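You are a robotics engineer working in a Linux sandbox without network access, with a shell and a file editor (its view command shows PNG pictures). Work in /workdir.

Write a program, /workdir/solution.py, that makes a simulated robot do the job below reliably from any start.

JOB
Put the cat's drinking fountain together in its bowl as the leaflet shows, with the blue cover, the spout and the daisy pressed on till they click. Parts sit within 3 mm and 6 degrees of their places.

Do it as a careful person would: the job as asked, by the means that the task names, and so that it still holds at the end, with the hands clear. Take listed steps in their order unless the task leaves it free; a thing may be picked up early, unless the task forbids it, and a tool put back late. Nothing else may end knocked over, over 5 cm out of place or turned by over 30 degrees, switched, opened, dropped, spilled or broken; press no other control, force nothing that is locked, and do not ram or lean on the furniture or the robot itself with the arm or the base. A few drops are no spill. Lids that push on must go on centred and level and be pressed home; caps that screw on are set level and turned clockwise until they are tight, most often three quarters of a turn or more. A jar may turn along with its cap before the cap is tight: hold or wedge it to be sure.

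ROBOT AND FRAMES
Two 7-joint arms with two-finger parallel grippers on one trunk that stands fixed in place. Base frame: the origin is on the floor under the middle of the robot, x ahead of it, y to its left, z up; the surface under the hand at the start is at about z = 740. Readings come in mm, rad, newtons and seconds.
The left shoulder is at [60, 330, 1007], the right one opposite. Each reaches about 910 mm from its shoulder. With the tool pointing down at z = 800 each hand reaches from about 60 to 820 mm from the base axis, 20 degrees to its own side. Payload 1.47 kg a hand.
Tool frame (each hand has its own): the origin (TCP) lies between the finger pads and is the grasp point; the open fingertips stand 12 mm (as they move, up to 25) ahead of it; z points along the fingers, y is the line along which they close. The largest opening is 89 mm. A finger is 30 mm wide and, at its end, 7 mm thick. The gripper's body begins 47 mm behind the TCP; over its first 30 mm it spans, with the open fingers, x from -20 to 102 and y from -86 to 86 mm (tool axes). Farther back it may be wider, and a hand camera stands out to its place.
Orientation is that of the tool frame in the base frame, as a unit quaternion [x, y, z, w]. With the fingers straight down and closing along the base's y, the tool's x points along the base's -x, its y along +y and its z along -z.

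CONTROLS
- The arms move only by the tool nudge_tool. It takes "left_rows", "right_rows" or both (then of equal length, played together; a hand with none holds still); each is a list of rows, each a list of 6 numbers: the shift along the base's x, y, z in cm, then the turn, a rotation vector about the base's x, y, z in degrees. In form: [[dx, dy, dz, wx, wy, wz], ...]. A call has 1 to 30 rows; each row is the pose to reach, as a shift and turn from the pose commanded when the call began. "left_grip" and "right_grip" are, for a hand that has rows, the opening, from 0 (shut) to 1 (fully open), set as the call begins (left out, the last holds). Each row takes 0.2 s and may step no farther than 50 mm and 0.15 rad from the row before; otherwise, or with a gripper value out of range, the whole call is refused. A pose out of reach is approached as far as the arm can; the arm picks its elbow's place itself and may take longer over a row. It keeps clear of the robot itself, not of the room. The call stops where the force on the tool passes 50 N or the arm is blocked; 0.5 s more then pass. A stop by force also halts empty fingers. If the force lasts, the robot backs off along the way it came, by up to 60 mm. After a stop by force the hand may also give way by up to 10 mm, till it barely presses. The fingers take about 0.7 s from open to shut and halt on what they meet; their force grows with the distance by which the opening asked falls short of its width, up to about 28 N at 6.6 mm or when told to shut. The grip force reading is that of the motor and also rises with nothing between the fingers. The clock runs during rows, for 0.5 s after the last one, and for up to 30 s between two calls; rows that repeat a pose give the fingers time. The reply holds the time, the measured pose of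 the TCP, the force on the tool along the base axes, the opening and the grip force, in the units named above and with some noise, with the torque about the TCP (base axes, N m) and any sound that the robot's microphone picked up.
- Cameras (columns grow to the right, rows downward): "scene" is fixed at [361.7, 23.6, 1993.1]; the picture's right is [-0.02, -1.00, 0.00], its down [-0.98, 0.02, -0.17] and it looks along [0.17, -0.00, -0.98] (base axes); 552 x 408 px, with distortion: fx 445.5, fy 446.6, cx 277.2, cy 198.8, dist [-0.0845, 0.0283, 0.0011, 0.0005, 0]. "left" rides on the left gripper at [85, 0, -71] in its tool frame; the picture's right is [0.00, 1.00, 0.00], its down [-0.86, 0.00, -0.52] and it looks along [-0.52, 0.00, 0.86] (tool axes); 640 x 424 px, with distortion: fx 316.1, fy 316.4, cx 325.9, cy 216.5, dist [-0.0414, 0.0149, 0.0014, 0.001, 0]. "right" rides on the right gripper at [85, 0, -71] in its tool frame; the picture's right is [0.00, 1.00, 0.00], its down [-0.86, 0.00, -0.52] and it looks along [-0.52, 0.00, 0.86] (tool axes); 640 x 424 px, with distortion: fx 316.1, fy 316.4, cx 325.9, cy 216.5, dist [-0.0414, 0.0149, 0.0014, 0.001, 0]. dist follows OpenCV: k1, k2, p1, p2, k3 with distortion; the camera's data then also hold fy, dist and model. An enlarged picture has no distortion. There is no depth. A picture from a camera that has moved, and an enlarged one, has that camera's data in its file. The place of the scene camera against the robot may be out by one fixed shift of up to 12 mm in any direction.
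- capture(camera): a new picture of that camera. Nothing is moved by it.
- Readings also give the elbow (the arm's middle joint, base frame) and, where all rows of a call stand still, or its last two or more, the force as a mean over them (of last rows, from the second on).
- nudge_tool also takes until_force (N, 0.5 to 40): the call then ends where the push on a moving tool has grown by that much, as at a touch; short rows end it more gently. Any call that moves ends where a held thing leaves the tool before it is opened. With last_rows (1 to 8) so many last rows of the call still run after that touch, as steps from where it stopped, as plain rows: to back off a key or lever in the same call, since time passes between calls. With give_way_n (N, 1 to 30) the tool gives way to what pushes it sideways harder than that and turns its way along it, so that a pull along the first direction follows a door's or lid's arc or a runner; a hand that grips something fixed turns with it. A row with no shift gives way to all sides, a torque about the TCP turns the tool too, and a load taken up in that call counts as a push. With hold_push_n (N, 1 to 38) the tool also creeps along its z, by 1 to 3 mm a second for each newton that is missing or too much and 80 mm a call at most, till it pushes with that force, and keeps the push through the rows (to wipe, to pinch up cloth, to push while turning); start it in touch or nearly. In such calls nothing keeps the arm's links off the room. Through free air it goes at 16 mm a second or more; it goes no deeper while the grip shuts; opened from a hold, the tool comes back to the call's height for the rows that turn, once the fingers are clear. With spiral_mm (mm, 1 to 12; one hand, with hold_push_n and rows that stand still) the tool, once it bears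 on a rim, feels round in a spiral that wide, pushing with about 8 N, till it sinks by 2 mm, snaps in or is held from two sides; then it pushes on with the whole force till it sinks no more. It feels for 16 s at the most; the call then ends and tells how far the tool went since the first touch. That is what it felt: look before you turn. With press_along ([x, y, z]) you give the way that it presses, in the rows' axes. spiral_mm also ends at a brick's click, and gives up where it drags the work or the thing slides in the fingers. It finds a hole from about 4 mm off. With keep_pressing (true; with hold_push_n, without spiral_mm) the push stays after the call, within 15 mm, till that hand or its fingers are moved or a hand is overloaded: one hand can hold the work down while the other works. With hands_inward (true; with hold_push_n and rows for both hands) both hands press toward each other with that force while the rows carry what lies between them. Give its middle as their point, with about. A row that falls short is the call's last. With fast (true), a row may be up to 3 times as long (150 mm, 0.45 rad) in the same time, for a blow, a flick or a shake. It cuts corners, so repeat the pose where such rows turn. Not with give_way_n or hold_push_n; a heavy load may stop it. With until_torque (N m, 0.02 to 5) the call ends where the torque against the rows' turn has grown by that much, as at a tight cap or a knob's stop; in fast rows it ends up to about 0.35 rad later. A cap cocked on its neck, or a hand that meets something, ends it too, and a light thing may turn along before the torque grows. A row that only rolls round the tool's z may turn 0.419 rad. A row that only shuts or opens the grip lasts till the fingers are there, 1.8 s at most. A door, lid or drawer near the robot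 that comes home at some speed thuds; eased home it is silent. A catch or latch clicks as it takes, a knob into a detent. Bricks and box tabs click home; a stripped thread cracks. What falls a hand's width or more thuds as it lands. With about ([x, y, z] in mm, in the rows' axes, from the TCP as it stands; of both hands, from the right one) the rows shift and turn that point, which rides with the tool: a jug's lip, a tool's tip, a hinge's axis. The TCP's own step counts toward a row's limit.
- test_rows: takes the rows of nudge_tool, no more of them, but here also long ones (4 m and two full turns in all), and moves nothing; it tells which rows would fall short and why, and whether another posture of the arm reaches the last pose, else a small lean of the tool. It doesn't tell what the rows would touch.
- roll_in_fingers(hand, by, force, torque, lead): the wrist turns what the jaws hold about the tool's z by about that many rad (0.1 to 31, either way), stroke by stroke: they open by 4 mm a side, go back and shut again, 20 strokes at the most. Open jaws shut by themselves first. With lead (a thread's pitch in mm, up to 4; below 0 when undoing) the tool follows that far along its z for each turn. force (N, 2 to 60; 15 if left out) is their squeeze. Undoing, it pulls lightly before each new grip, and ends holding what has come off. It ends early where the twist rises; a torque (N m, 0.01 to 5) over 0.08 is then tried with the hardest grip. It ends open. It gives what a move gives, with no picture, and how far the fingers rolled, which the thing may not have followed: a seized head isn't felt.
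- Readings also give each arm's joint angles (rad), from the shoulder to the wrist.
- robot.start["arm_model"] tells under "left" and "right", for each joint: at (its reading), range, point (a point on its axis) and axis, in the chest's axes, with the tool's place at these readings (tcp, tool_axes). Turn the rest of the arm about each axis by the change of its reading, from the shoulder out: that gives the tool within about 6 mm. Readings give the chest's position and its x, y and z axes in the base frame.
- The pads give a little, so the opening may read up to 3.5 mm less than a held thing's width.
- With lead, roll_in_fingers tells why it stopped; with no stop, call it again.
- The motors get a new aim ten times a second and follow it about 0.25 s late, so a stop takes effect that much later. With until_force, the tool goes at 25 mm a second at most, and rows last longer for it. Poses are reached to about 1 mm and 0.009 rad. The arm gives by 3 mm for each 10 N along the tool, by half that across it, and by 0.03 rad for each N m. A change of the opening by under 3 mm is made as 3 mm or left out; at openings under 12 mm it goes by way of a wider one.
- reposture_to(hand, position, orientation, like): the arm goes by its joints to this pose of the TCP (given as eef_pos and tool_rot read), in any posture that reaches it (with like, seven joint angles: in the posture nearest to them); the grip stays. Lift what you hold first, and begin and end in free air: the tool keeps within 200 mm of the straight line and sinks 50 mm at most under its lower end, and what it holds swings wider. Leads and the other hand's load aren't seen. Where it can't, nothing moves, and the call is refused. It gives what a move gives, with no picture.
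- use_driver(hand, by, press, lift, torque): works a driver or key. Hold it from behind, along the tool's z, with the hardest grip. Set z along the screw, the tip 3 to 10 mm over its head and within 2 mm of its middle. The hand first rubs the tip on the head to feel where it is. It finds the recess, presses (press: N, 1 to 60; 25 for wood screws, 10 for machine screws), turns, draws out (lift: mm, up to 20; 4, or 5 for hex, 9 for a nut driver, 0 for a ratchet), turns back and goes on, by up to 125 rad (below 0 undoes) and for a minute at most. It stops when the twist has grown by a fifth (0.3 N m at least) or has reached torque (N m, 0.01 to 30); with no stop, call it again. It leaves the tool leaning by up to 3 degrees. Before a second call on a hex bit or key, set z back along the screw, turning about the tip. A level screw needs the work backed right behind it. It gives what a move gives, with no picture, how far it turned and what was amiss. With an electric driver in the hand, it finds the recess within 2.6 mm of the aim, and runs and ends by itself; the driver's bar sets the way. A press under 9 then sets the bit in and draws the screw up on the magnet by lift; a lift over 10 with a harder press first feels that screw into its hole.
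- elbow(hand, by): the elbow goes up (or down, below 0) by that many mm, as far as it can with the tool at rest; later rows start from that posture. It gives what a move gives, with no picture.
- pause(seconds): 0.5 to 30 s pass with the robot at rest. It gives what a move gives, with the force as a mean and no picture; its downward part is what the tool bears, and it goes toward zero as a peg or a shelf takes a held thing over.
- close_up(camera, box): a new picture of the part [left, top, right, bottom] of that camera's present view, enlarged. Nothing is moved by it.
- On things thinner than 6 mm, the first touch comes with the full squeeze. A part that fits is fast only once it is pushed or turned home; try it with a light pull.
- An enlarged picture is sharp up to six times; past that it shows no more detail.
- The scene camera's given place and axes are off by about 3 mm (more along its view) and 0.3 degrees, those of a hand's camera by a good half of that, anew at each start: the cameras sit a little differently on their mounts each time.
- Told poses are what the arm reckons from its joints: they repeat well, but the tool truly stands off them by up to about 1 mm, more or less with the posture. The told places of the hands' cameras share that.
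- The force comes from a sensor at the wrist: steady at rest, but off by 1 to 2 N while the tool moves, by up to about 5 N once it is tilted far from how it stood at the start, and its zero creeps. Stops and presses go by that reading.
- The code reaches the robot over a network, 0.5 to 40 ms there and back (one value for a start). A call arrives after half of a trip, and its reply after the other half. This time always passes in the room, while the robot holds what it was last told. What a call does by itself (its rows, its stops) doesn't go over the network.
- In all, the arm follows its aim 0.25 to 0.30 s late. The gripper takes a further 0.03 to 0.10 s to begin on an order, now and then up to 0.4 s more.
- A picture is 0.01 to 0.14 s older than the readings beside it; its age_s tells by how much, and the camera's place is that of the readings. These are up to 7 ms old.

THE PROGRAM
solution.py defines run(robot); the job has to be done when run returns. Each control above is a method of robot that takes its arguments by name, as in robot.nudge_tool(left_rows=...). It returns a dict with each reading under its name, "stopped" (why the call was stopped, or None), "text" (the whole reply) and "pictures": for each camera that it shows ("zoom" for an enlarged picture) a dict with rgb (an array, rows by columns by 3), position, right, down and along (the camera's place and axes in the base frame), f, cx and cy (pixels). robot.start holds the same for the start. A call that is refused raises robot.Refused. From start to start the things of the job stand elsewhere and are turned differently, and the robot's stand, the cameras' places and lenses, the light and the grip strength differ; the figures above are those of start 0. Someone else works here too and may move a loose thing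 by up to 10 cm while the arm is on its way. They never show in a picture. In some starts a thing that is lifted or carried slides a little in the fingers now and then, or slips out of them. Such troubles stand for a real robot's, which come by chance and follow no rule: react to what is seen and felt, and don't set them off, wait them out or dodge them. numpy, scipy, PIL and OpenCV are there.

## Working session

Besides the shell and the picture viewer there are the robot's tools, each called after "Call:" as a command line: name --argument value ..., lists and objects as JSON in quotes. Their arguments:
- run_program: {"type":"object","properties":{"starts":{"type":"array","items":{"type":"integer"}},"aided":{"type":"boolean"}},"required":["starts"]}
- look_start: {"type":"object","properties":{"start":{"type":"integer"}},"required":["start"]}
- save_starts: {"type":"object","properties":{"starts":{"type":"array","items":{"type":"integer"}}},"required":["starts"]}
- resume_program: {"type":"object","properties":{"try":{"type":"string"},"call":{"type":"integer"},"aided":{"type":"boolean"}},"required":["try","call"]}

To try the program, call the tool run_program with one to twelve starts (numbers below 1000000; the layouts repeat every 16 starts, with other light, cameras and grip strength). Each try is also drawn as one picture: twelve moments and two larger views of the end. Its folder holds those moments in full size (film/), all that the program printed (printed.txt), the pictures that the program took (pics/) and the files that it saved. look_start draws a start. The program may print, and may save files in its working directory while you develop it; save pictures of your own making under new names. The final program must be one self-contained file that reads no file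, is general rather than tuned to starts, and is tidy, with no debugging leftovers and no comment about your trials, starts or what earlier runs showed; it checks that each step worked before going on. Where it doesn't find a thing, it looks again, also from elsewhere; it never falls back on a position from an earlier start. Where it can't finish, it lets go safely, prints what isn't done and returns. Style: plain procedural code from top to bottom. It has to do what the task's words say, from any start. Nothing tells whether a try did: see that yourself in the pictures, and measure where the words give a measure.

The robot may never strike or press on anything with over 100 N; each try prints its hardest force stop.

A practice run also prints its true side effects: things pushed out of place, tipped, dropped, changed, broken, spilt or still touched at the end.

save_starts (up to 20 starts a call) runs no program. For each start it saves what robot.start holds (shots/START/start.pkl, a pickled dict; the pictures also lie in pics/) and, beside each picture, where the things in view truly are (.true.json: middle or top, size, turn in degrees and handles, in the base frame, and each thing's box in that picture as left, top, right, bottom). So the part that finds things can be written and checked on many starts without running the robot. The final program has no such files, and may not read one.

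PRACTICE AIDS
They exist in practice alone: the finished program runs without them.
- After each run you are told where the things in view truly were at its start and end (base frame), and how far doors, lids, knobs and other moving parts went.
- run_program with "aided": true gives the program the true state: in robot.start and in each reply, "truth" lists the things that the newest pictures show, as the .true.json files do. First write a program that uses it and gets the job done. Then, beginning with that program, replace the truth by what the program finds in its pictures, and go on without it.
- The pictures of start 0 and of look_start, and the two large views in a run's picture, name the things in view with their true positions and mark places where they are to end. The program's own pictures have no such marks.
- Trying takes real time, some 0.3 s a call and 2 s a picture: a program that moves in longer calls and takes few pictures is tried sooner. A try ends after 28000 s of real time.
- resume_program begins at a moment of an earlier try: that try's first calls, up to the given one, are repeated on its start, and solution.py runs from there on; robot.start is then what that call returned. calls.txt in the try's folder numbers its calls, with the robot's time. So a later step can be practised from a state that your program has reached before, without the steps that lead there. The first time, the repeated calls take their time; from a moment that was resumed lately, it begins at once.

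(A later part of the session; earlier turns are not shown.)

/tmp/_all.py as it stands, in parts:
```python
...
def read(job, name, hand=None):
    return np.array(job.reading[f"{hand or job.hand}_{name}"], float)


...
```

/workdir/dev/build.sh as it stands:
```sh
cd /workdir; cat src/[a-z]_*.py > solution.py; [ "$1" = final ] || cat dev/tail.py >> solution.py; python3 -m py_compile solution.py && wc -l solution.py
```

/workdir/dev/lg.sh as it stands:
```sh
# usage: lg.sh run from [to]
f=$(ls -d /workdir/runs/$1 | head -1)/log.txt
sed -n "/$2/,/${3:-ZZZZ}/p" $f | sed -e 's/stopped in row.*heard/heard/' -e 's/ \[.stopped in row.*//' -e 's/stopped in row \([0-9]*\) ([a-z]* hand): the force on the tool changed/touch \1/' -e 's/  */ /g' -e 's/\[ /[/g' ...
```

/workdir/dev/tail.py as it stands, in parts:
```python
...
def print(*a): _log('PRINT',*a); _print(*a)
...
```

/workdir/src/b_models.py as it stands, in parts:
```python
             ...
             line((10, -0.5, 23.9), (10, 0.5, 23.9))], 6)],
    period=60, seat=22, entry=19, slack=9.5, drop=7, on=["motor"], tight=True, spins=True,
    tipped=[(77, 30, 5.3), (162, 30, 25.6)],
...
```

```bash
cd /workdir; python3 dev/dish_stat2.py 048 | head -9; python3 dev/dish_stat.py dish | grep ^048 | cut -c1-200; sh dev/lg.sh 048_start3044 "PART rotor" "PART cover" | cut -c1-190 | head -90
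```

```text
048_start10 1.0 moves [ 0.8 -0.4] [0. 0.] [0. 0.] [-0.  -0.2] | final-vert [-0.1  0.3] tip-vert [0.4 0. ]
048_start100 1.0 moves [ 0.5 -0.5] [ 0.3 -0.3] [0. 0.] [0. 0.] | final-vert [ 0.6 -1.7] tip-vert [ 0.6 -1.4]
048_start101 1.0 moves [ 0.1 -0.3] [0. 0.] [ 0.1 -0.1] [0. 0.] | final-vert [0.2 1.1] tip-vert [-0.7  0.9]
048_start113 1.0 moves [ 0.9 -0.3] [0. 0.] [ 0.2 -0.3] [0. 0.] | final-vert [ 0.1 -0.1] tip-vert [-0.1  0.6]
048_start122 1.0 moves [ 1.7 -0.4] [0. 0.] [0. 0.] [-0.  -0.3] | final-vert [ 1.6 -0.4] tip-vert [2.  0.5]
048_start3044 1.0 moves [-0.2 -0.3] [0. 0.] [ 0.1 -0.2] [0. 0.] | final-vert [ 2.4 -0.4] tip-vert [1.3 1. ]
('final', 'tip') 6 mean [ 0.2 -0.5] sd [0.6 0.6] rms 0.99 [0.8 0.9 1.  1.7]
('final', 'prior') 6 mean [-0.6 -0.1] sd [0.8 0.8] rms 1.35 [1.1 1.4 1.5 1.9]
('final', 'vert') 6 mean [ 0.8 -0.2] sd [0.9 0.8] rms 1.49 [1.1 1.6 1.8 2.4]
048_start10 held [-0.1  0.5] prior [0.1 2. ] tip [-0.1  1. ] n 0 | 1.5 0.5 ['-0.5'] spout[-0.3 -0.3][-0.3  0.7] dish[ 0.  -0.2][0.7 0.4]
048_start100 held [-0.1  0.8] prior [-0.1  1.7] tip [0.2 0.6] n 0 | 0.9 0.4 ['-0.1'] spout[ 1.  -1.2][ 1.1 -0.6] dish[ 0.5 -1. ][ 1.6 -0.6]
048_start101 held [0.8 0.1] prior [ 2.2 -0.2] tip [ 0.2 -0.6] n 0 | 1.4 0.9 ['0.3'] spout[-0.4  1.1][-0.2  0.5] dish[1.  0.8][0.8 0.3]
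048_start113 held [1.1 0.9] prior [2.  0.6] tip [1.5 0.2] n 0 | 0.9 0.8 ['0.4'] spout[-0.4  0.5][1.1 0.7] dish[ 1.2 -0.1][1.2 0.6]
048_start122 held [0.6 0.9] prior [0.6 2.8] tip [1.6 0.8] n 0 | 1.9 1.0 ['0.1'] spout[-1.5 -1.5][ 0.2 -0.7] dish[ 1.6 -0.4][-0.2 -1.1]
048_start3044 held [0.8 1. ] prior [ 0.8 -0.1] tip [ 1.5 -0.6] n 0 | 1.1 1.7 ['0.8'] spout[-1.5 -0.7][ 0.  -1.3] dish[ 1.3 -1. ][ 0.3 -1.3]
 88 PART rotor call 57 real 75
 88 plan 0.8s rotor left final grip 0 w 18.3 34 [409.4 124.3 779.3] beta 26 tilt 0 far 330 -> [630 99 762.]
 93 measure rotor #19 q 0.98 n 186 [409.2 124.4 740 ] yaw -4.0 lean 0.0 moved [-0.2 0.1 -0 ] | true d [0.2 -0.6] z 740.0 yaw -124.0 tilt 0
 93 plan 0.8s rotor left final grip 0 w 18.3 34 [409.2 124.4 779.3] beta 27 tilt 0 far 330 -> [630 99 762.]
 100 measure rotor #20 q 0.91 n 192 [409.1 124.7 740 ] yaw -3.5 lean 0.0 moved [-0.1 0.3 0 ] | true d [0.1 -0.3] z 740.0 yaw -124.0 tilt 0
 107 took rotor gap 18.5 in hand [-0.4 0 38.4]
 113 held #21 q 0.82 n 153 #22 q 1.00 n 153 #23 q 0.82 n 153 moved [-0.1 0 -0.1] [0.1 0.4 -0 ] gap 18.5 | true d [-0.7 -0.8] z 848.0 yaw -124.0 tilt 0
 118 held #24 q 0.38 n 148 #25 q 0.99 n 146 #26 q 1.00 n 146 moved [-0.5 0 -3.9] [-0.2 1.1 -0.3] gap 18.2 | true d [-0.8 -0.4] z 852.0 yaw -149.0 tilt 0
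 119 measure motor #27 q 0.89 n 390 [630.2 98.6 748 ] yaw -90.5 lean 0.0 moved [0.4 -0.4 -0 ] | true d [0.2 -1.4] z 748.0 yaw 90.0 tilt 0
 127 held #28 q 0.99 n 146 #29 q 0.98 n 146 #30 q 0.99 n 146 moved [-0.1 -0 0 ] [0.2 -0.3 0 ] gap 18.2 | true d [-1.1 -0.1] z 788.0 yaw -150.0 tilt 1
 128 measure motor #31 q 0.86 n 202 [629.6 98.9 748 ] yaw -90.0 lean 0.0 moved [-0.6 0.3 -0 ] | true d [-0.4 -1.1] z 748.0 yaw 90.0 tilt 0
 132 reply [630.7, 97.5, 806.9] F [-0.2, 0.1, 0.5] gap 18.2 touch; the commanded pose now lies on the ro []
 136 lowered to 10.5 off [-0.4 -0.5] F [-0.2 0.1 0.5]
 136 reply [631.2, 97.6, 806.6] F [3.1, 0.1, 5.9] gap 18.2 ['the left tool went since the first touch: [-0.2, -0.1, -0.3]']
 156 held #32 q 1.00 n 108 #33 q 1.00 n 108 #34 q 0.99 n 110 moved [-0 0 -0.] [-0 -0.3 -0.1] gap 18.2 | true d [-1.3 -1 ] z 773.0 yaw -150.0 tilt 1
 159 reply [630.8, 97.8, 806.6] F [0.3, 0.2, 0.4] gap 18.2 ouch; the commanded pose now lies on the row []
 161 lowered to 10.2 off [-0.1 -0.5] F [0.3 0.2 0.4]
 161 reply [631.1, 97.3, 806.4] F [0.4, -0.9, 5.7] gap 18.2 ['the left tool went since the first touch: [0.0, -0.4, 0.0]']
 180 held #35 q 1.00 n 108 #36 q 1.00 n 108 #37 q 1.00 n 108 moved [-0 -0 -0.] [0 -0.1 -0 ] gap 18.2 | true d [-0.9 -0.3] z 773.0 yaw -149.0 tilt 1
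 184 reply [630.0, 98.8, 806.8] F [0.4, 0.3, 0.3] gap 18.2 ouch; the commanded pose now lies on the row []
 186 lowered to 10.5 off [0.3 -0.4] F [0.4 0.3 0.3]
 186 reply [630.5, 98.3, 806.6] F [1.2, 0.5, 7.0] gap 18.2 ['the left tool went since the first touch: [0.2, -0.3, -0.1]']
 205 held #38 q 1.00 n 108 #39 q 1.00 n 110 #40 q 1.00 n 109 moved [-0.1 -0 -0 ] [0 -0.2 0 ] gap 18.2 | true d [-0.8 -0.2] z 773.0 yaw -150.0 tilt 1
 209 reply [630.9, 96.8, 806.7] F [0.4, 0.3, 0.3] gap 18.2 ouch; the commanded pose now lies on the row []
 210 lowered to 10.4 off [0.1 -0.1] F [0.4 0.3 0.3]
 210 reply [630.8, 96.7, 806.7] F [4.4, 1.6, 4.6] gap 18.2 ['the left tool went since the first touch: [-0.2, -0.1, 0.1]']
 230 held #41 q 1.00 n 108 #42 q 1.00 n 110 #43 q 1.00 n 109 moved [0 0 -0.] [-0 -0.1 0 ] gap 18.2 | true d [-1.2 -0.5] z 773.0 yaw -149.0 tilt 1
 232 reply [631.8, 99.3, 806.7] F [0.2, 0.0, 0.1] gap 18.2 ouch; the commanded pose now lies on the row []
 234 lowered to 10.4 off [0.1 -0.1] F [0.2 0 0.1]
 234 reply [631.9, 98.8, 806.6] F [3.3, 0.8, 6.2] gap 18.2 ['the left tool went since the first touch: [-0.1, -0.5, 0.0]']
 253 held #44 q 1.00 n 110 #45 q 1.00 n 110 #46 q 1.00 n 110 moved [-0.1 -0 -0 ] [-0 -0.4 0 ] gap 18.2 | true d [-1.4 -0.9] z 773.0 yaw -149.0 tilt 1
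 257 reply [628.9, 98.1, 806.5] F [0.3, -0.2, -0.1] gap 18.2 ouch; the commanded pose now lies on the row []
 259 lowered to 10.2 off [-0.4 0.1] F [0.3 -0.2 -0.1]
 259 reply [629.1, 97.4, 806.5] F [2.4, -1.1, 5.0] gap 18.2 ['the left tool went since the first touch: [-0.1, -0.5, 0.0]']
 278 held #47 q 1.00 n 110 #48 q 1.00 n 110 #49 q 1.00 n 110 moved [-0.1 0 0 ] [-0 -0.1 -0.1] gap 18.2 | true d [-0.9 -0.8] z 773.0 yaw -150.0 tilt 1
 282 reply [632.0, 97.5, 806.5] F [0.5, 0.1, 0.0] gap 18.2 ouch; the commanded pose now lies on the row []
 284 lowered to 10.2 off [0.1 -0 ] F [0.5 0.1 0 ]
 284 reply [632.0, 97.5, 806.5] F [-1.0, -0.9, 6.3] gap 18.2 ['the left tool went since the first touch: [0.0, 0.1, 0.1]']
 303 held #50 q 0.99 n 110 #51 q 0.99 n 110 #52 q 0.99 n 110 moved [0 -0.1 -0 ] [0.1 -0.1 0 ] gap 18.2 | true d [-1.1 -0.7] z 773.0 yaw -149.0 tilt 1
 305 reply [630.0, 100.0, 806.7] F [0.6, 0.1, 0.0] gap 18.2 ouch; the commanded pose now lies on the row []
 308 lowered to 10.4 off [-0.4 -0.1] F [0.6 0.1 0 ]
 308 reply [629.1, 99.3, 806.7] F [1.7, -1.8, 6.8] gap 18.2 ['the left tool went since the first touch: [-1.0, -0.7, 0.0]']
 327 held #53 q 1.00 n 110 #54 q 1.00 n 110 #55 q 1.00 n 110 moved [-0.1 0 -0 ] [-0 -0.1 -0 ] gap 18.2 | true d [-0.7 -0.1] z 773.0 yaw -150.0 tilt 1
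 327 eased False 10.1
 327 PRINT Setback: the rotor doesn't go into its place.
 327 PART rotor call 146 real 352
 344 lowered to -7.4 off [0.7 0.5] F [0.3 0.4 -0.4]
 348 plan 0.9s rotor left final grip 0 w 18.3 34 [390 180 779.3] beta -6 tilt 0 far 287 -> [630 99 762.]
 353 measure rotor #56 q 0.18 n 177 #57 q 0.21 n 179 #58 q 0.76 n 172 #59 q 0.41 n 132 [400.7 184.1 745.1] yaw -33.9 lean 76.9 moved [10.7 4.1 5.1] | true d [0.2 -0.
 353 plan 3.0s rotor left final grip 1 w 20 36 [393.9 153.1 769.2] beta 105 tilt 55 far 415 -> [630 99 762.]
 368 measure rotor #60 q 0.97 n 184 [400.2 185.1 744.9] yaw -33.8 lean 76.8 moved [-0.5 1 -0.2] | true d [-0.2 0.7] z 736.0 yaw 168.0 tilt 77
 377 took rotor gap 20.1 in hand [-1.2 -0 40.2]
 383 held #61 q 0.92 n 154 #62 q 0.78 n 148 #63 q 0.78 n 148 moved [-0.3 0.2 -0 ] [-0.7 -0.6 0.5] gap 20.1 | true d [0.1 -0.1] z 844.0 yaw 167.0 tilt 76
 389 held #64 q 0.69 n 154 #65 q 0.96 n 154 #66 q 0.96 n 154 moved [-0 -0.1 2.2] [0.2 -1.1 -0.1] gap 20.1 | true d [-0.5 -1.5] z 845.0 yaw 151.0 tilt 1
 390 measure motor #67 q 0.72 n 383 [629.6 100.3 747.9] yaw -89.4 lean 0.0 moved [0 1.3 -0.1] | true d [0.6 -0.7] z 748.0 yaw 90.0 tilt 0
 398 held #68 q 0.94 n 154 #69 q 0.94 n 154 #70 q 0.94 n 154 moved [0.1 -0.2 0 ] [0.3 0.3 -0.4] gap 20.1 | true d [-0.7 -0.5] z 788.0 yaw 152.0 tilt 0
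 399 measure motor #71 q 0.68 n 238 [629.4 100.5 748 ] yaw -89.5 lean 0.0 moved [-0.2 0.2 0 ] | true d [0.4 -0.5] z 748.0 yaw 90.0 tilt 0
 403 reply [637.1, 114.4, 807.4] F [0.0, -0.1, 0.0] gap 20.1 touch; the commanded pose now lies on the ro []
 408 lowered to 6.2 off [0 -0.3] F [0 -0.1 0 ]
 408 eased True 6.2
 417 measure motor #72 q 0.75 n 344 [629.7 100.1 748 ] yaw -89.9 lean 0.0 moved [0.4 -0.4 -0 ] | true d [0.7 -0.9] z 748.0 yaw 90.0 tilt 0
 418 measure rotor #73 q 0.94 n 144 [628.9 99.1 762.1] yaw -93.1 lean 0.5 moved [-0.8 -1.1 0.1] | true d [-0.1 -0.8] z 762.0 yaw 147.0 tilt 0
 418 PART cover call 194 real 442
```

```bash
cd /workdir && cat > dev/low_stat.py <<'E'
import glob,re,sys,collections
H=collections.defaultdict(list); S=collections.defaultdict(list)
for f in sorted(glob.glob('/workdir/runs/0[2-9]*/log.txt')):
    if f.split('/')[3]<'021': continue
    for seg in open(f).read().split(' PART ')[1:]:
        m=re.search(r' took (\w+)',seg)
        if not m: continue
        s=seg[m.start():]
        for l in s.split('\n'):
            v=re.search(r'held #.*moved \[([^\]]*)\] \[([^\]]*)\]',l)
            if v:
                a=[float(x) for x in v[1].split()]; b=[float(x) for x in v[2].split()]
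                if max(map(abs,a))>2.4: S[m[1]].append((a[0],a[2],b[1]))
        if 'eased' in s: H[m[1]].append(re.findall(r'lowered to ([-\d.]+)',s[:s.index('eased')])+[re.search(r'eased \w+ ([-\d.]+)',s)[1]])
for n,L in H.items():
    one=sorted(float(l[0]) for l in L if len(l)==2 and abs(float(l[0])-float(l[1]))<0.3)
    print(n,len(L),'single',one[:2],one[len(one)//2],one[-5:],'multi',[l for l in L if not(len(l)==2 and abs(float(l[0])-float(l[1]))<0.3)])
    print('    slides',S[n])
E
python3 dev/low_stat.py
```

```text
motor 59 single [-1.0, -0.9] 0.2 [0.7, 0.7, 0.9, 1.0, 1.9] multi [['5.7', '0.3'], ['7.8', '0.6'], ['5.9', '-0.7'], ['6.5', '-0.1', '-0.1']]
    slides [(-0.6, 5.8, 1.2), (-0.2, 6.9, 1.2), (-0.9, 3.8, -0.4), (0.5, 5.6, 1.6), (-2.0, 4.5, -1.1), (-1.5, 18.1, -1.1), (0.4, 3.4, 1.0), (0.2, 3.8, 0.3)]
rotor 60 single [1.2, 1.4] 5.2 [7.3, 7.3, 8.2, 8.7, 9.0] multi [['14.4', '1.2'], ['16.0', '2.1'], ['16.0', '2.2'], ['14.5', '2.2'], ['14.1', '1.2'], ['13.3', '0.2'], ['14.2', '3.4'], ['14.9', '4.9'], ['15.2', '8.3'], ['15.2', '5.5'], ['14.4', '4.0'], ['14.8', '6.4'], ['15.2', '6.3'], ['14.8', '4.6'], ['14.6', '4.4'], ['14.8', '6.4'], ['14.3', '10.9', '10.9', '10.7', '11.1', '14.3', '11.1', '13.8', '13.8'], ['10.5', '10.2', '10.5', '10.4', '10.4', '10.2', '10.2', '10.4', '10.1']]
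    slides [(2.6, -1.1, 0.1), (-0.4, -3.1, 0.1), (-2.0, 3.1, 2.9), (-2.0, 3.0, 1.8), (0.7, -2.7, -0.4), (3.6, -0.8, 19.8), (3.5, -3.2, -19.6), (-0.6, -4.9, 1.4), (0.0, -2.9, -0.3), (-0.5, -3.9, 1.1)]
cover 57 single [0.4, 1.2] 1.8 [2.1, 2.2, 2.3, 2.3, 2.4] multi [['3.1', '3.3', '1.4'], ['2.7', '4.3', '2.1']]
    slides [(0.5, 12.5, 0.2)]
foam 56 single [-2.5, -2.0] -0.6 [0.6, 0.7, 0.8, 0.9, 1.2] multi [['1.6', '-3.7'], ['10.3', '-0.8', '-0.8'], ['2.2', '1.2', '1.2'], ['2.2', '1.5', '1.5']]
    slides []
spout 55 single [0.5, 0.7] 1.8 [2.3, 2.3, 2.4, 2.7, 2.8] multi [['10.1', '1.6'], ['10.1', '1.4'], ['12.5', '1.6'], ['11.2', '1.5'], ['11.6', '2.2'], ['10.9', '2.2'], ['10.5', '1.7'], ['10.2', '1.7'], ['10.6', '1.1'], ['10.3', '1.0']]
    slides [(-0.4, 13.7, 0.3)]
tray 49 single [-0.6, -0.5] 0.2 [0.6, 0.7, 0.7, 1.1, 1.4] multi []
    slides [(-1.6, 3.0, -3.3), (-0.8, 2.5, -3.0), (-0.9, 3.2, -3.9), (-1.4, 3.7, -4.5), (-1.3, 5.9, -7.0)]
first 49 single [-0.3, 0.2] 1.3 [2.1, 2.2, 2.3, 2.4, 2.5] multi []
    slides [(-0.5, 4.3, -2.8)]
second 49 single [-0.8, -0.1] 1.2 [1.7, 1.8, 2.2, 2.3, 2.3] multi []
    slides [(-0.8, 3.5, -2.5), (-1.0, 5.7, -3.4), (-0.0, 2.7, -1.7), (0.0, 2.6, -1.8), (-1.0, 6.1, -3.9)]
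dish 49 single [-2.1, -1.3] 0.4 [1.4, 1.5, 1.5, 1.8, 1.8] multi [['21.5', '1.9', '1.9'], ['22.8', '2.0', '2.0'], ['20.7', '2.5', '2.5']]
    slides [(3.0, 0.3, 1.4), (0.5, 7.9, 1.3), (0.7, 10.6, 0.2), (-0.8, 2.7, 0.0), (0.2, -6.9, 0.1), (0.1, -8.0, 0.4)]
daisy 48 single [-0.4, -0.0] 1.3 [1.7, 1.8, 1.8, 1.9, 2.9] multi [['8.9', '1.8'], ['7.8', '0.7'], ['7.5', '0.6'], ['7.4', '0.0'], ['8.5', '0.6'], ['8.4', '1.4']]
    slides [(2.9, 11.4, -0.2)]
```

```bash
cd /workdir && sed -i 's/slack=9.5, drop=7/slack=12, drop=7/' src/b_models.py && sh dev/build.sh final && awk 'length>100{print FILENAME": "FNR": "length}' solution.py; python3 - <<'E'
import ast,re,collections
s=open('/workdir/solution.py').read(); t=ast.parse(s)
names=[n.name for n in t.body if isinstance(n,ast.FunctionDef)]+[x.id for n in t.body if isinstance(n,ast.Assign) for tg in n.targets for x in ast.walk(tg) if isinstance(x,ast.Name)]
used=collections.Counter(n.id for n in ast.walk(t) if isinstance(n,ast.Name) and isinstance(n.ctx,ast.Load))
print('unused',[n for n in names if not used[n]], 'dups',[n for n,c in collections.Counter(names).items() if c>1])
for f in ast.walk(t):
    if isinstance(f,ast.FunctionDef):
        loads={n.id for n in ast.walk(f) if isinstance(n,ast.Name) and isinstance(n.ctx,ast.Load)}
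        st={n.id for n in ast.walk(f) if isinstance(n,ast.Name) and isinstance(n.ctx,ast.Store)}|{a.arg for a in f.args.args}
        if st-loads-{'_'}: print(f.name,st-loads-{'_'})
print(re.findall(r'open\(|pickle|truth|debug|trial|start \d',s))
E
python3 -m pyflakes solution.py 2>/dev/null; grep -n "^#\|  # " solution.py | grep -v -- "-----" | cut -c1-140; cp -r src keep/src_049
```

```text
1750 solution.py
unused ['run'] dups []
[]
94:# A solid is a box cut to a ring round the z axis, [x0, x1, y0, y1, z0, z1, r0, r1],
95:# turned by a yaw and with a colour. An edge point is [place, direction, radius]:
96:# with a radius it is the middle of a rounded edge, which is seen by its outline.
268:# Each stands on the origin of its frame and looks the same again after a turn by its
269:# period. Seat is its height over the table when it is in place, entry how far over the
270:# seat it first meets the other parts, and slack how far over the seat it may be let go.
271:# Tipped lists its other ways of resting: the lean, the spin and the origin's height.
769:# The job holds the robot, its last reading, the clicks heard, the poses of the things,
770:# the names of those that are in place, the hand at work and what that hand holds.
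771:# A step that goes wrong raises RuntimeError.
1031:# A choice has poses to choose from, a first cost for each, and a further cost that is
1032:# worked out only for those that may win. What can't be done costs infinitely much.
```

Call:
run_program --starts '[5000,5001,5002,5003,5004,5005,5006,5007,5008,5009,5010,5011]' --aided false

```text
start 5000: the program ran to its end; ended at 866 s after 482 calls; force stops 0; side effects: none; picture: runs/049_start5000/film.png
truly, at the start (base frame, mm): cordless pump motor middle [622.0, 360.0, 756.0], turned -98.0 degrees; pump rotor middle [525.0, -115.0, 753.0], turned -63.0 degrees; foam ring middle [543.0, -199.0, 749.0], turned 171.0 degrees; filter tray middle [795.0, 262.0, 753.0], turned 93.0 degrees; carbon filter middle [457.0, 39.0, 752.0], turned -180.0 degrees; carbon filter middle [461.0, -357.0, 752.0], turned -167.0 degrees; drinking dish middle [710.0, -440.0, 748.0], turned -121.0 degrees; rotor cover middle [591.0, 194.0, 753.0], turned -27.0 degrees; riser spout middle [721.0, -191.0, 779.0], turned -60.0 degrees; plastic daisy middle [824.0, -59.0, 754.0], turned -113.0 degrees; fountain bowl middle [680.0, -50.0, 785.0], turned -90.0 degrees
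truly, at the end (base frame, mm): cordless pump motor middle [680.0, -50.0, 764.0], turned -90.0 degrees; pump rotor middle [680.0, -49.0, 775.0], turned -28.0 degrees; foam ring middle [680.0, -50.0, 787.0], turned 156.0 degrees; filter tray middle [679.0, -50.0, 813.0], turned 89.0 degrees; carbon filter middle [679.0, -8.0, 815.0], turned 89.0 degrees; carbon filter middle [679.0, -92.0, 815.0], turned -91.0 degrees; drinking dish middle [680.0, -50.0, 838.0], turned -92.0 degrees; rotor cover middle [680.0, -50.0, 792.0], turned -42.0 degrees; riser spout middle [680.0, -50.0, 832.0], turned -47.0 degrees; plastic daisy middle [680.0, -50.0, 875.0], turned -151.0 degrees
The fountain is together.

start 5001: the program ran to its end; ended at 768 s after 450 calls; force stops 0; side effects: none; picture: runs/049_start5001/film.png
truly, at the start (base frame, mm): cordless pump motor middle [716.0, 192.0, 756.0], turned -54.0 degrees; pump rotor middle [481.0, 356.0, 753.0], turned 164.0 degrees; foam ring middle [823.0, -106.0, 749.0], turned -103.0 degrees; filter tray middle [808.0, 339.0, 753.0], turned 83.0 degrees; carbon filter middle [440.0, 69.0, 752.0], turned 169.0 degrees; carbon filter middle [490.0, -274.0, 752.0], turned -50.0 degrees; drinking dish middle [733.0, -278.0, 748.0], turned 78.0 degrees; rotor cover middle [486.0, 217.0, 753.0], turned 37.0 degrees; riser spout middle [638.0, -131.0, 779.0], turned -66.0 degrees; plastic daisy middle [565.0, -91.0, 754.0], turned 177.0 degrees; fountain bowl middle [630.0, 50.0, 785.0], turned -90.0 degrees
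truly, at the end (base frame, mm): cordless pump motor middle [629.0, 50.0, 764.0], turned -89.0 degrees; pump rotor middle [630.0, 50.0, 775.0], turned 151.0 degrees; filter tray middle [629.0, 50.0, 813.0], turned 91.0 degrees; carbon filter middle [629.0, 91.0, 815.0], turned 90.0 degrees; carbon filter middle [628.0, 8.0, 815.0], turned -89.0 degrees; drinking dish middle [630.0, 49.0, 838.0], turned 124.0 degrees; rotor cover middle [629.0, 50.0, 792.0], turned 23.0 degrees; riser spout middle [629.0, 50.0, 832.0], turned -51.0 degrees; plastic daisy middle [629.0, 50.0, 875.0], turned -90.0 degrees
The fountain is together.

start 5002: the program ran to its end; ended at 821 s after 499 calls; force stops 0; side effects: none; picture: runs/049_start5002/film.png
truly, at the start (base frame, mm): cordless pump motor middle [364.0, 338.0, 756.0], turned 150.0 degrees; pump rotor middle [460.0, 135.0, 753.0], turned -130.0 degrees; foam ring middle [477.0, 46.0, 749.0], turned 62.0 degrees; filter tray middle [732.0, 398.0, 753.0], turned 36.0 degrees; carbon filter middle [512.0, 387.0, 752.0], turned 30.0 degrees; carbon filter middle [443.0, -281.0, 752.0], turned -170.0 degrees; drinking dish middle [695.0, -283.0, 748.0], turned -167.0 degrees; rotor cover middle [842.0, 82.0, 753.0], turned -58.0 degrees; riser spout middle [767.0, 3.0, 779.0], turned -96.0 degrees; plastic daisy middle [578.0, -86.0, 754.0], turned -166.0 degrees; fountain bowl middle [630.0, 100.0, 785.0], turned -90.0 degrees
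truly, at the end (base frame, mm): cordless pump motor middle [630.0, 101.0, 764.0], turned 91.0 degrees; pump rotor middle [630.0, 101.0, 775.0], turned -147.0 degrees; foam ring middle [630.0, 102.0, 787.0], turned 93.0 degrees; filter tray middle [631.0, 100.0, 813.0], turned 91.0 degrees; carbon filter middle [632.0, 58.0, 815.0], turned -90.0 degrees; carbon filter middle [631.0, 143.0, 815.0], turned 91.0 degrees; drinking dish middle [630.0, 102.0, 838.0], turned -121.0 degrees; rotor cover middle [630.0, 101.0, 792.0], turned -57.0 degrees; plastic daisy middle [630.0, 101.0, 875.0], turned -149.0 degrees
Setback: the motor slipped out of the fingers.
Setback: the second filter is no longer where it was.
The fountain is together.

start 5003: the program ran to its end; ended at 768 s after 457 calls; force stops 0; side effects: none; picture: runs/049_start5003/film.png
truly, at the start (base frame, mm): cordless pump motor middle [534.0, -140.0, 756.0], turned 12.0 degrees; pump rotor middle [669.0, 163.0, 753.0], turned 146.0 degrees; foam ring middle [442.0, 38.0, 749.0], turned 179.0 degrees; filter tray middle [743.0, 326.0, 753.0], turned 96.0 degrees; carbon filter middle [534.0, 423.0, 752.0], turned -50.0 degrees; carbon filter middle [522.0, -313.0, 752.0], turned -115.0 degrees; drinking dish middle [865.0, -377.0, 748.0], turned 172.0 degrees; rotor cover middle [543.0, 130.0, 753.0], turned 174.0 degrees; riser spout middle [684.0, -168.0, 779.0], turned -110.0 degrees; plastic daisy middle [770.0, 87.0, 754.0], turned 169.0 degrees; fountain bowl middle [630.0, 0.0, 785.0], turned -90.0 degrees
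truly, at the end (base frame, mm): cordless pump motor middle [629.0, -1.0, 764.0], turned 90.0 degrees; pump rotor middle [630.0, -1.0, 775.0], turned 93.0 degrees; foam ring middle [628.0, -1.0, 787.0], turned 137.0 degrees; filter tray middle [629.0, 0.0, 813.0], turned 93.0 degrees; carbon filter middle [626.0, 42.0, 815.0], turned 94.0 degrees; carbon filter middle [631.0, -41.0, 815.0], turned -86.0 degrees; drinking dish middle [629.0, 0.0, 838.0], turned -170.0 degrees; rotor cover middle [629.0, -1.0, 792.0], turned 117.0 degrees; riser spout middle [629.0, -1.0, 832.0], turned -77.0 degrees; plastic daisy middle [629.0, -1.0, 875.0], turned -151.0 degrees
The fountain is together.

start 5004: the program ran to its end; ended at 755 s after 457 calls; force stops 0; side effects: none; picture: runs/049_start5004/film.png
truly, at the start (base frame, mm): cordless pump motor middle [802.0, 95.0, 756.0], turned 84.0 degrees; pump rotor middle [406.0, 117.0, 753.0], turned -43.0 degrees; foam ring middle [545.0, -129.0, 749.0], turned 116.0 degrees; filter tray middle [688.0, 436.0, 753.0], turned -25.0 degrees; carbon filter middle [375.0, 343.0, 752.0], turned 50.0 degrees; carbon filter middle [391.0, -138.0, 752.0], turned 64.0 degrees; drinking dish middle [761.0, -279.0, 748.0], turned 138.0 degrees; rotor cover middle [791.0, 271.0, 753.0], turned 145.0 degrees; riser spout middle [653.0, -63.0, 779.0], turned -67.0 degrees; plastic daisy middle [464.0, 1.0, 754.0], turned 144.0 degrees; fountain bowl middle [630.0, 100.0, 785.0], turned -90.0 degrees
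truly, at the end (base frame, mm): cordless pump motor middle [630.0, 101.0, 764.0], turned 90.0 degrees; pump rotor middle [629.0, 102.0, 775.0], turned -33.0 degrees; foam ring middle [629.0, 101.0, 787.0], turned 164.0 degrees; filter tray middle [629.0, 100.0, 813.0], turned -90.0 degrees; carbon filter middle [629.0, 58.0, 815.0], turned -90.0 degrees; carbon filter middle [629.0, 142.0, 815.0], turned 90.0 degrees; drinking dish middle [630.0, 102.0, 838.0], turned 169.0 degrees; rotor cover middle [630.0, 101.0, 792.0], turned 116.0 degrees; riser spout middle [630.0, 101.0, 832.0], turned -66.0 degrees; plastic daisy middle [630.0, 101.0, 875.0], turned -149.0 degrees
Setback: the motor is no longer where it was.
The fountain is together.

start 5005: the program ran to its end; ended at 751 s after 445 calls; force stops 0; side effects: none; picture: runs/049_start5005/film.png
truly, at the start (base frame, mm): cordless pump motor middle [388.0, 91.0, 756.0], turned -67.0 degrees; pump rotor middle [808.0, 3.0, 753.0], turned 138.0 degrees; foam ring middle [796.0, -140.0, 749.0], turned 32.0 degrees; filter tray middle [733.0, 253.0, 753.0], turned 176.0 degrees; carbon filter middle [558.0, 144.0, 752.0], turned -6.0 degrees; carbon filter middle [437.0, -350.0, 752.0], turned 7.0 degrees; drinking dish middle [693.0, -440.0, 748.0], turned 36.0 degrees; rotor cover middle [477.0, 4.0, 753.0], turned 48.0 degrees; riser spout middle [655.0, -224.0, 779.0], turned -77.0 degrees; plastic daisy middle [557.0, -249.0, 754.0], turned 40.0 degrees; fountain bowl middle [630.0, -100.0, 785.0], turned -90.0 degrees
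truly, at the end (base frame, mm): cordless pump motor middle [629.0, -99.0, 764.0], turned -90.0 degrees; pump rotor middle [629.0, -98.0, 775.0], turned 148.0 degrees; foam ring middle [629.0, -99.0, 787.0], turned 31.0 degrees; filter tray middle [629.0, -98.0, 813.0], turned -90.0 degrees; carbon filter middle [628.0, -140.0, 815.0], turned -90.0 degrees; carbon filter middle [629.0, -55.0, 815.0], turned 90.0 degrees; drinking dish middle [630.0, -100.0, 838.0], turned 80.0 degrees; rotor cover middle [629.0, -99.0, 792.0], turned 19.0 degrees; riser spout middle [629.0, -99.0, 832.0], turned -1.0 degrees; plastic daisy middle [629.0, -99.0, 875.0], turned 30.0 degrees
The fountain is together.

start 5006: the program ran to its end; ended at 817 s after 470 calls; force stops 0; side effects: none; picture: runs/049_start5006/film.png
truly, at the start (base frame, mm): cordless pump motor middle [721.0, 191.0, 756.0], turned 133.0 degrees; pump rotor middle [620.0, 253.0, 753.0], turned -6.0 degrees; foam ring middle [462.0, -23.0, 749.0], turned 12.0 degrees; filter tray middle [774.0, 388.0, 753.0], turned 160.0 degrees; carbon filter middle [418.0, 310.0, 752.0], turned 55.0 degrees; carbon filter middle [479.0, -270.0, 752.0], turned 69.0 degrees; drinking dish middle [742.0, -375.0, 748.0], turned 20.0 degrees; rotor cover middle [500.0, 106.0, 753.0], turned -66.0 degrees; riser spout middle [687.0, -134.0, 779.0], turned -119.0 degrees; plastic daisy middle [822.0, 120.0, 754.0], turned 177.0 degrees; fountain bowl middle [630.0, 50.0, 785.0], turned -90.0 degrees
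truly, at the end (base frame, mm): cordless pump motor middle [630.0, 50.0, 764.0], turned 90.0 degrees; pump rotor middle [630.0, 51.0, 775.0], turned -34.0 degrees; foam ring middle [631.0, 51.0, 787.0], turned 45.0 degrees; filter tray middle [631.0, 50.0, 813.0], turned 91.0 degrees; carbon filter middle [631.0, 92.0, 815.0], turned 91.0 degrees; carbon filter middle [631.0, 8.0, 815.0], turned -89.0 degrees; drinking dish middle [630.0, 50.0, 838.0], turned 51.0 degrees; rotor cover middle [630.0, 50.0, 792.0], turned -48.0 degrees; riser spout middle [630.0, 50.0, 832.0], turned -94.0 degrees; plastic daisy middle [630.0, 50.0, 875.0], turned -149.0 degrees
The fountain is together.

start 5007: the program ran to its end; ended at 840 s after 475 calls; force stops 0; side effects: none; picture: runs/049_start5007/film.png
truly, at the start (base frame, mm): cordless pump motor middle [523.0, 152.0, 756.0], turned -141.0 degrees; pump rotor middle [749.0, -143.0, 753.0], turned 159.0 degrees; foam ring middle [781.0, -38.0, 749.0], turned -107.0 degrees; filter tray middle [731.0, 337.0, 753.0], turned -160.0 degrees; carbon filter middle [458.0, 295.0, 752.0], turned 16.0 degrees; carbon filter middle [437.0, 5.0, 752.0], turned -174.0 degrees; drinking dish middle [696.0, -445.0, 748.0], turned 49.0 degrees; rotor cover middle [777.0, 83.0, 753.0], turned 71.0 degrees; riser spout middle [656.0, -188.0, 779.0], turned -103.0 degrees; plastic daisy middle [542.0, -232.0, 754.0], turned -24.0 degrees; fountain bowl middle [630.0, 0.0, 785.0], turned -90.0 degrees
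truly, at the end (base frame, mm): cordless pump motor middle [630.0, 1.0, 764.0], turned -89.0 degrees; filter tray middle [630.0, -1.0, 813.0], turned -91.0 degrees; carbon filter middle [630.0, -44.0, 815.0], turned -91.0 degrees; carbon filter middle [631.0, 41.0, 815.0], turned 89.0 degrees; drinking dish middle [630.0, 2.0, 838.0], turned 94.0 degrees; rotor cover middle [630.0, 1.0, 792.0], turned 47.0 degrees; riser spout middle [630.0, 1.0, 832.0], turned -89.0 degrees; plastic daisy middle [630.0, 1.0, 875.0], turned -31.0 degrees
Setback: the motor slipped out of the fingers.
The fountain is together.

start 5008: the program ran to its end; ended at 813 s after 473 calls; force stops 0; side effects: none; picture: runs/049_start5008/film.png
truly, at the start (base frame, mm): cordless pump motor middle [555.0, 206.0, 756.0], turned 174.0 degrees; pump rotor middle [425.0, -96.0, 753.0], turned -178.0 degrees; foam ring middle [462.0, 99.0, 749.0], turned -107.0 degrees; filter tray middle [768.0, 250.0, 753.0], turned 12.0 degrees; carbon filter middle [575.0, 386.0, 752.0], turned 163.0 degrees; carbon filter middle [486.0, -357.0, 752.0], turned -124.0 degrees; drinking dish middle [839.0, -380.0, 748.0], turned 30.0 degrees; rotor cover middle [490.0, -96.0, 753.0], turned 33.0 degrees; riser spout middle [569.0, -146.0, 779.0], turned -101.0 degrees; plastic daisy middle [836.0, -29.0, 754.0], turned 122.0 degrees; fountain bowl middle [630.0, 0.0, 785.0], turned -90.0 degrees
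truly, at the end (base frame, mm): cordless pump motor middle [630.0, 0.0, 764.0], turned -89.0 degrees; pump rotor middle [630.0, 0.0, 775.0], turned -147.0 degrees; foam ring middle [629.0, 0.0, 787.0], turned -104.0 degrees; filter tray middle [630.0, 0.0, 813.0], turned 90.0 degrees; carbon filter middle [630.0, 42.0, 815.0], turned 90.0 degrees; carbon filter middle [630.0, -41.0, 815.0], turned -89.0 degrees; drinking dish middle [630.0, 0.0, 838.0], turned 30.0 degrees; rotor cover middle [630.0, 0.0, 792.0], turned 20.0 degrees; riser spout middle [630.0, 0.0, 832.0], turned -88.0 degrees; plastic daisy middle [630.0, 0.0, 875.0], turned 150.0 degrees
Setback: the second filter slipped out of the fingers.
The fountain is together.

start 5009: the program ran to its end; ended at 824 s after 468 calls; force stops 0; side effects: none; picture: runs/049_start5009/film.png
truly, at the start (base frame, mm): cordless pump motor middle [435.0, -12.0, 756.0], turned -124.0 degrees; pump rotor middle [570.0, 207.0, 753.0], turned -173.0 degrees; foam ring middle [465.0, -128.0, 749.0], turned 32.0 degrees; filter tray middle [732.0, 308.0, 753.0], turned -95.0 degrees; carbon filter middle [368.0, 253.0, 752.0], turned -97.0 degrees; carbon filter middle [506.0, -360.0, 752.0], turned 146.0 degrees; drinking dish middle [752.0, -349.0, 748.0], turned 91.0 degrees; rotor cover middle [814.0, -72.0, 753.0], turned -102.0 degrees; riser spout middle [751.0, -51.0, 779.0], turned -56.0 degrees; plastic daisy middle [707.0, 162.0, 754.0], turned -147.0 degrees; fountain bowl middle [630.0, 0.0, 785.0], turned -90.0 degrees
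truly, at the end (base frame, mm): pump rotor middle [630.0, 1.0, 775.0], turned 152.0 degrees; filter tray middle [630.0, 1.0, 813.0], turned -89.0 degrees; carbon filter middle [631.0, -41.0, 815.0], turned -89.0 degrees; drinking dish middle [630.0, 0.0, 838.0], turned 138.0 degrees; rotor cover middle [629.0, 0.0, 792.0], turned -71.0 degrees; plastic daisy middle [629.0, 0.0, 875.0], turned -149.0 degrees
The fountain is together.

start 5010: the program ran to its end; ended at 954 s after 539 calls; force stops 0; side effects: none; picture: runs/049_start5010/film.png
truly, at the start (base frame, mm): cordless pump motor middle [478.0, -19.0, 756.0], turned -91.0 degrees; pump rotor middle [800.0, 94.0, 753.0], turned -105.0 degrees; foam ring middle [486.0, -134.0, 749.0], turned 83.0 degrees; filter tray middle [795.0, 249.0, 753.0], turned -12.0 degrees; carbon filter middle [534.0, 219.0, 752.0], turned -46.0 degrees; carbon filter middle [398.0, -314.0, 752.0], turned -95.0 degrees; drinking dish middle [701.0, -494.0, 748.0], turned -106.0 degrees; rotor cover middle [769.0, 14.0, 753.0], turned -177.0 degrees; riser spout middle [540.0, -222.0, 779.0], turned -115.0 degrees; plastic daisy middle [619.0, -284.0, 754.0], turned 73.0 degrees; fountain bowl middle [630.0, -50.0, 785.0], turned -90.0 degrees
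truly, at the end (base frame, mm): cordless pump motor middle [630.0, -49.0, 764.0], turned -90.0 degrees; pump rotor middle [630.0, -49.0, 775.0], turned -94.0 degrees; foam ring middle [630.0, -49.0, 787.0], turned 99.0 degrees; filter tray middle [630.0, -48.0, 813.0], turned -89.0 degrees; carbon filter middle [630.0, -5.0, 815.0], turned 91.0 degrees; carbon filter middle [631.0, -91.0, 815.0], turned -89.0 degrees; drinking dish middle [630.0, -50.0, 838.0], turned -74.0 degrees; rotor cover middle [630.0, -49.0, 792.0], turned 153.0 degrees; riser spout middle [630.0, -49.0, 832.0], turned -83.0 degrees; plastic daisy middle [630.0, -49.0, 875.0], turned 91.0 degrees
Setback: the motor is no longer where it was.
Setback: the daisy doesn't sit in the fingers as it should.
The fountain is together.

start 5011: the program ran to its end; ended at 800 s after 468 calls; force stops 0; side effects: none; picture: runs/049_start5011/film.png
truly, at the start (base frame, mm): cordless pump motor middle [724.0, 83.0, 756.0], turned 92.0 degrees; pump rotor middle [582.0, 83.0, 753.0], turned -11.0 degrees; foam ring middle [451.0, 99.0, 749.0], turned -78.0 degrees; filter tray middle [846.0, 248.0, 753.0], turned -95.0 degrees; carbon filter middle [498.0, 232.0, 752.0], turned 93.0 degrees; carbon filter middle [387.0, -248.0, 752.0], turned -104.0 degrees; drinking dish middle [740.0, -508.0, 748.0], turned 83.0 degrees; rotor cover middle [473.0, -122.0, 753.0], turned -15.0 degrees; riser spout middle [657.0, -228.0, 779.0], turned -115.0 degrees; plastic daisy middle [774.0, -64.0, 754.0], turned 112.0 degrees; fountain bowl middle [630.0, -100.0, 785.0], turned -90.0 degrees
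truly, at the end (base frame, mm): cordless pump motor middle [630.0, -100.0, 764.0], turned 90.0 degrees; pump rotor middle [630.0, -99.0, 775.0], turned -32.0 degrees; foam ring middle [631.0, -101.0, 787.0], turned -123.0 degrees; filter tray middle [629.0, -101.0, 813.0], turned -91.0 degrees; carbon filter middle [630.0, -59.0, 815.0], turned 89.0 degrees; carbon filter middle [629.0, -142.0, 815.0], turned -91.0 degrees; drinking dish middle [630.0, -100.0, 838.0], turned 112.0 degrees; rotor cover middle [630.0, -100.0, 792.0], turned -30.0 degrees; riser spout middle [630.0, -100.0, 832.0], turned -40.0 degrees; plastic daisy middle [630.0, -100.0, 875.0], turned 89.0 degrees
Setback: the daisy is no longer where it was.
The fountain is together.
```

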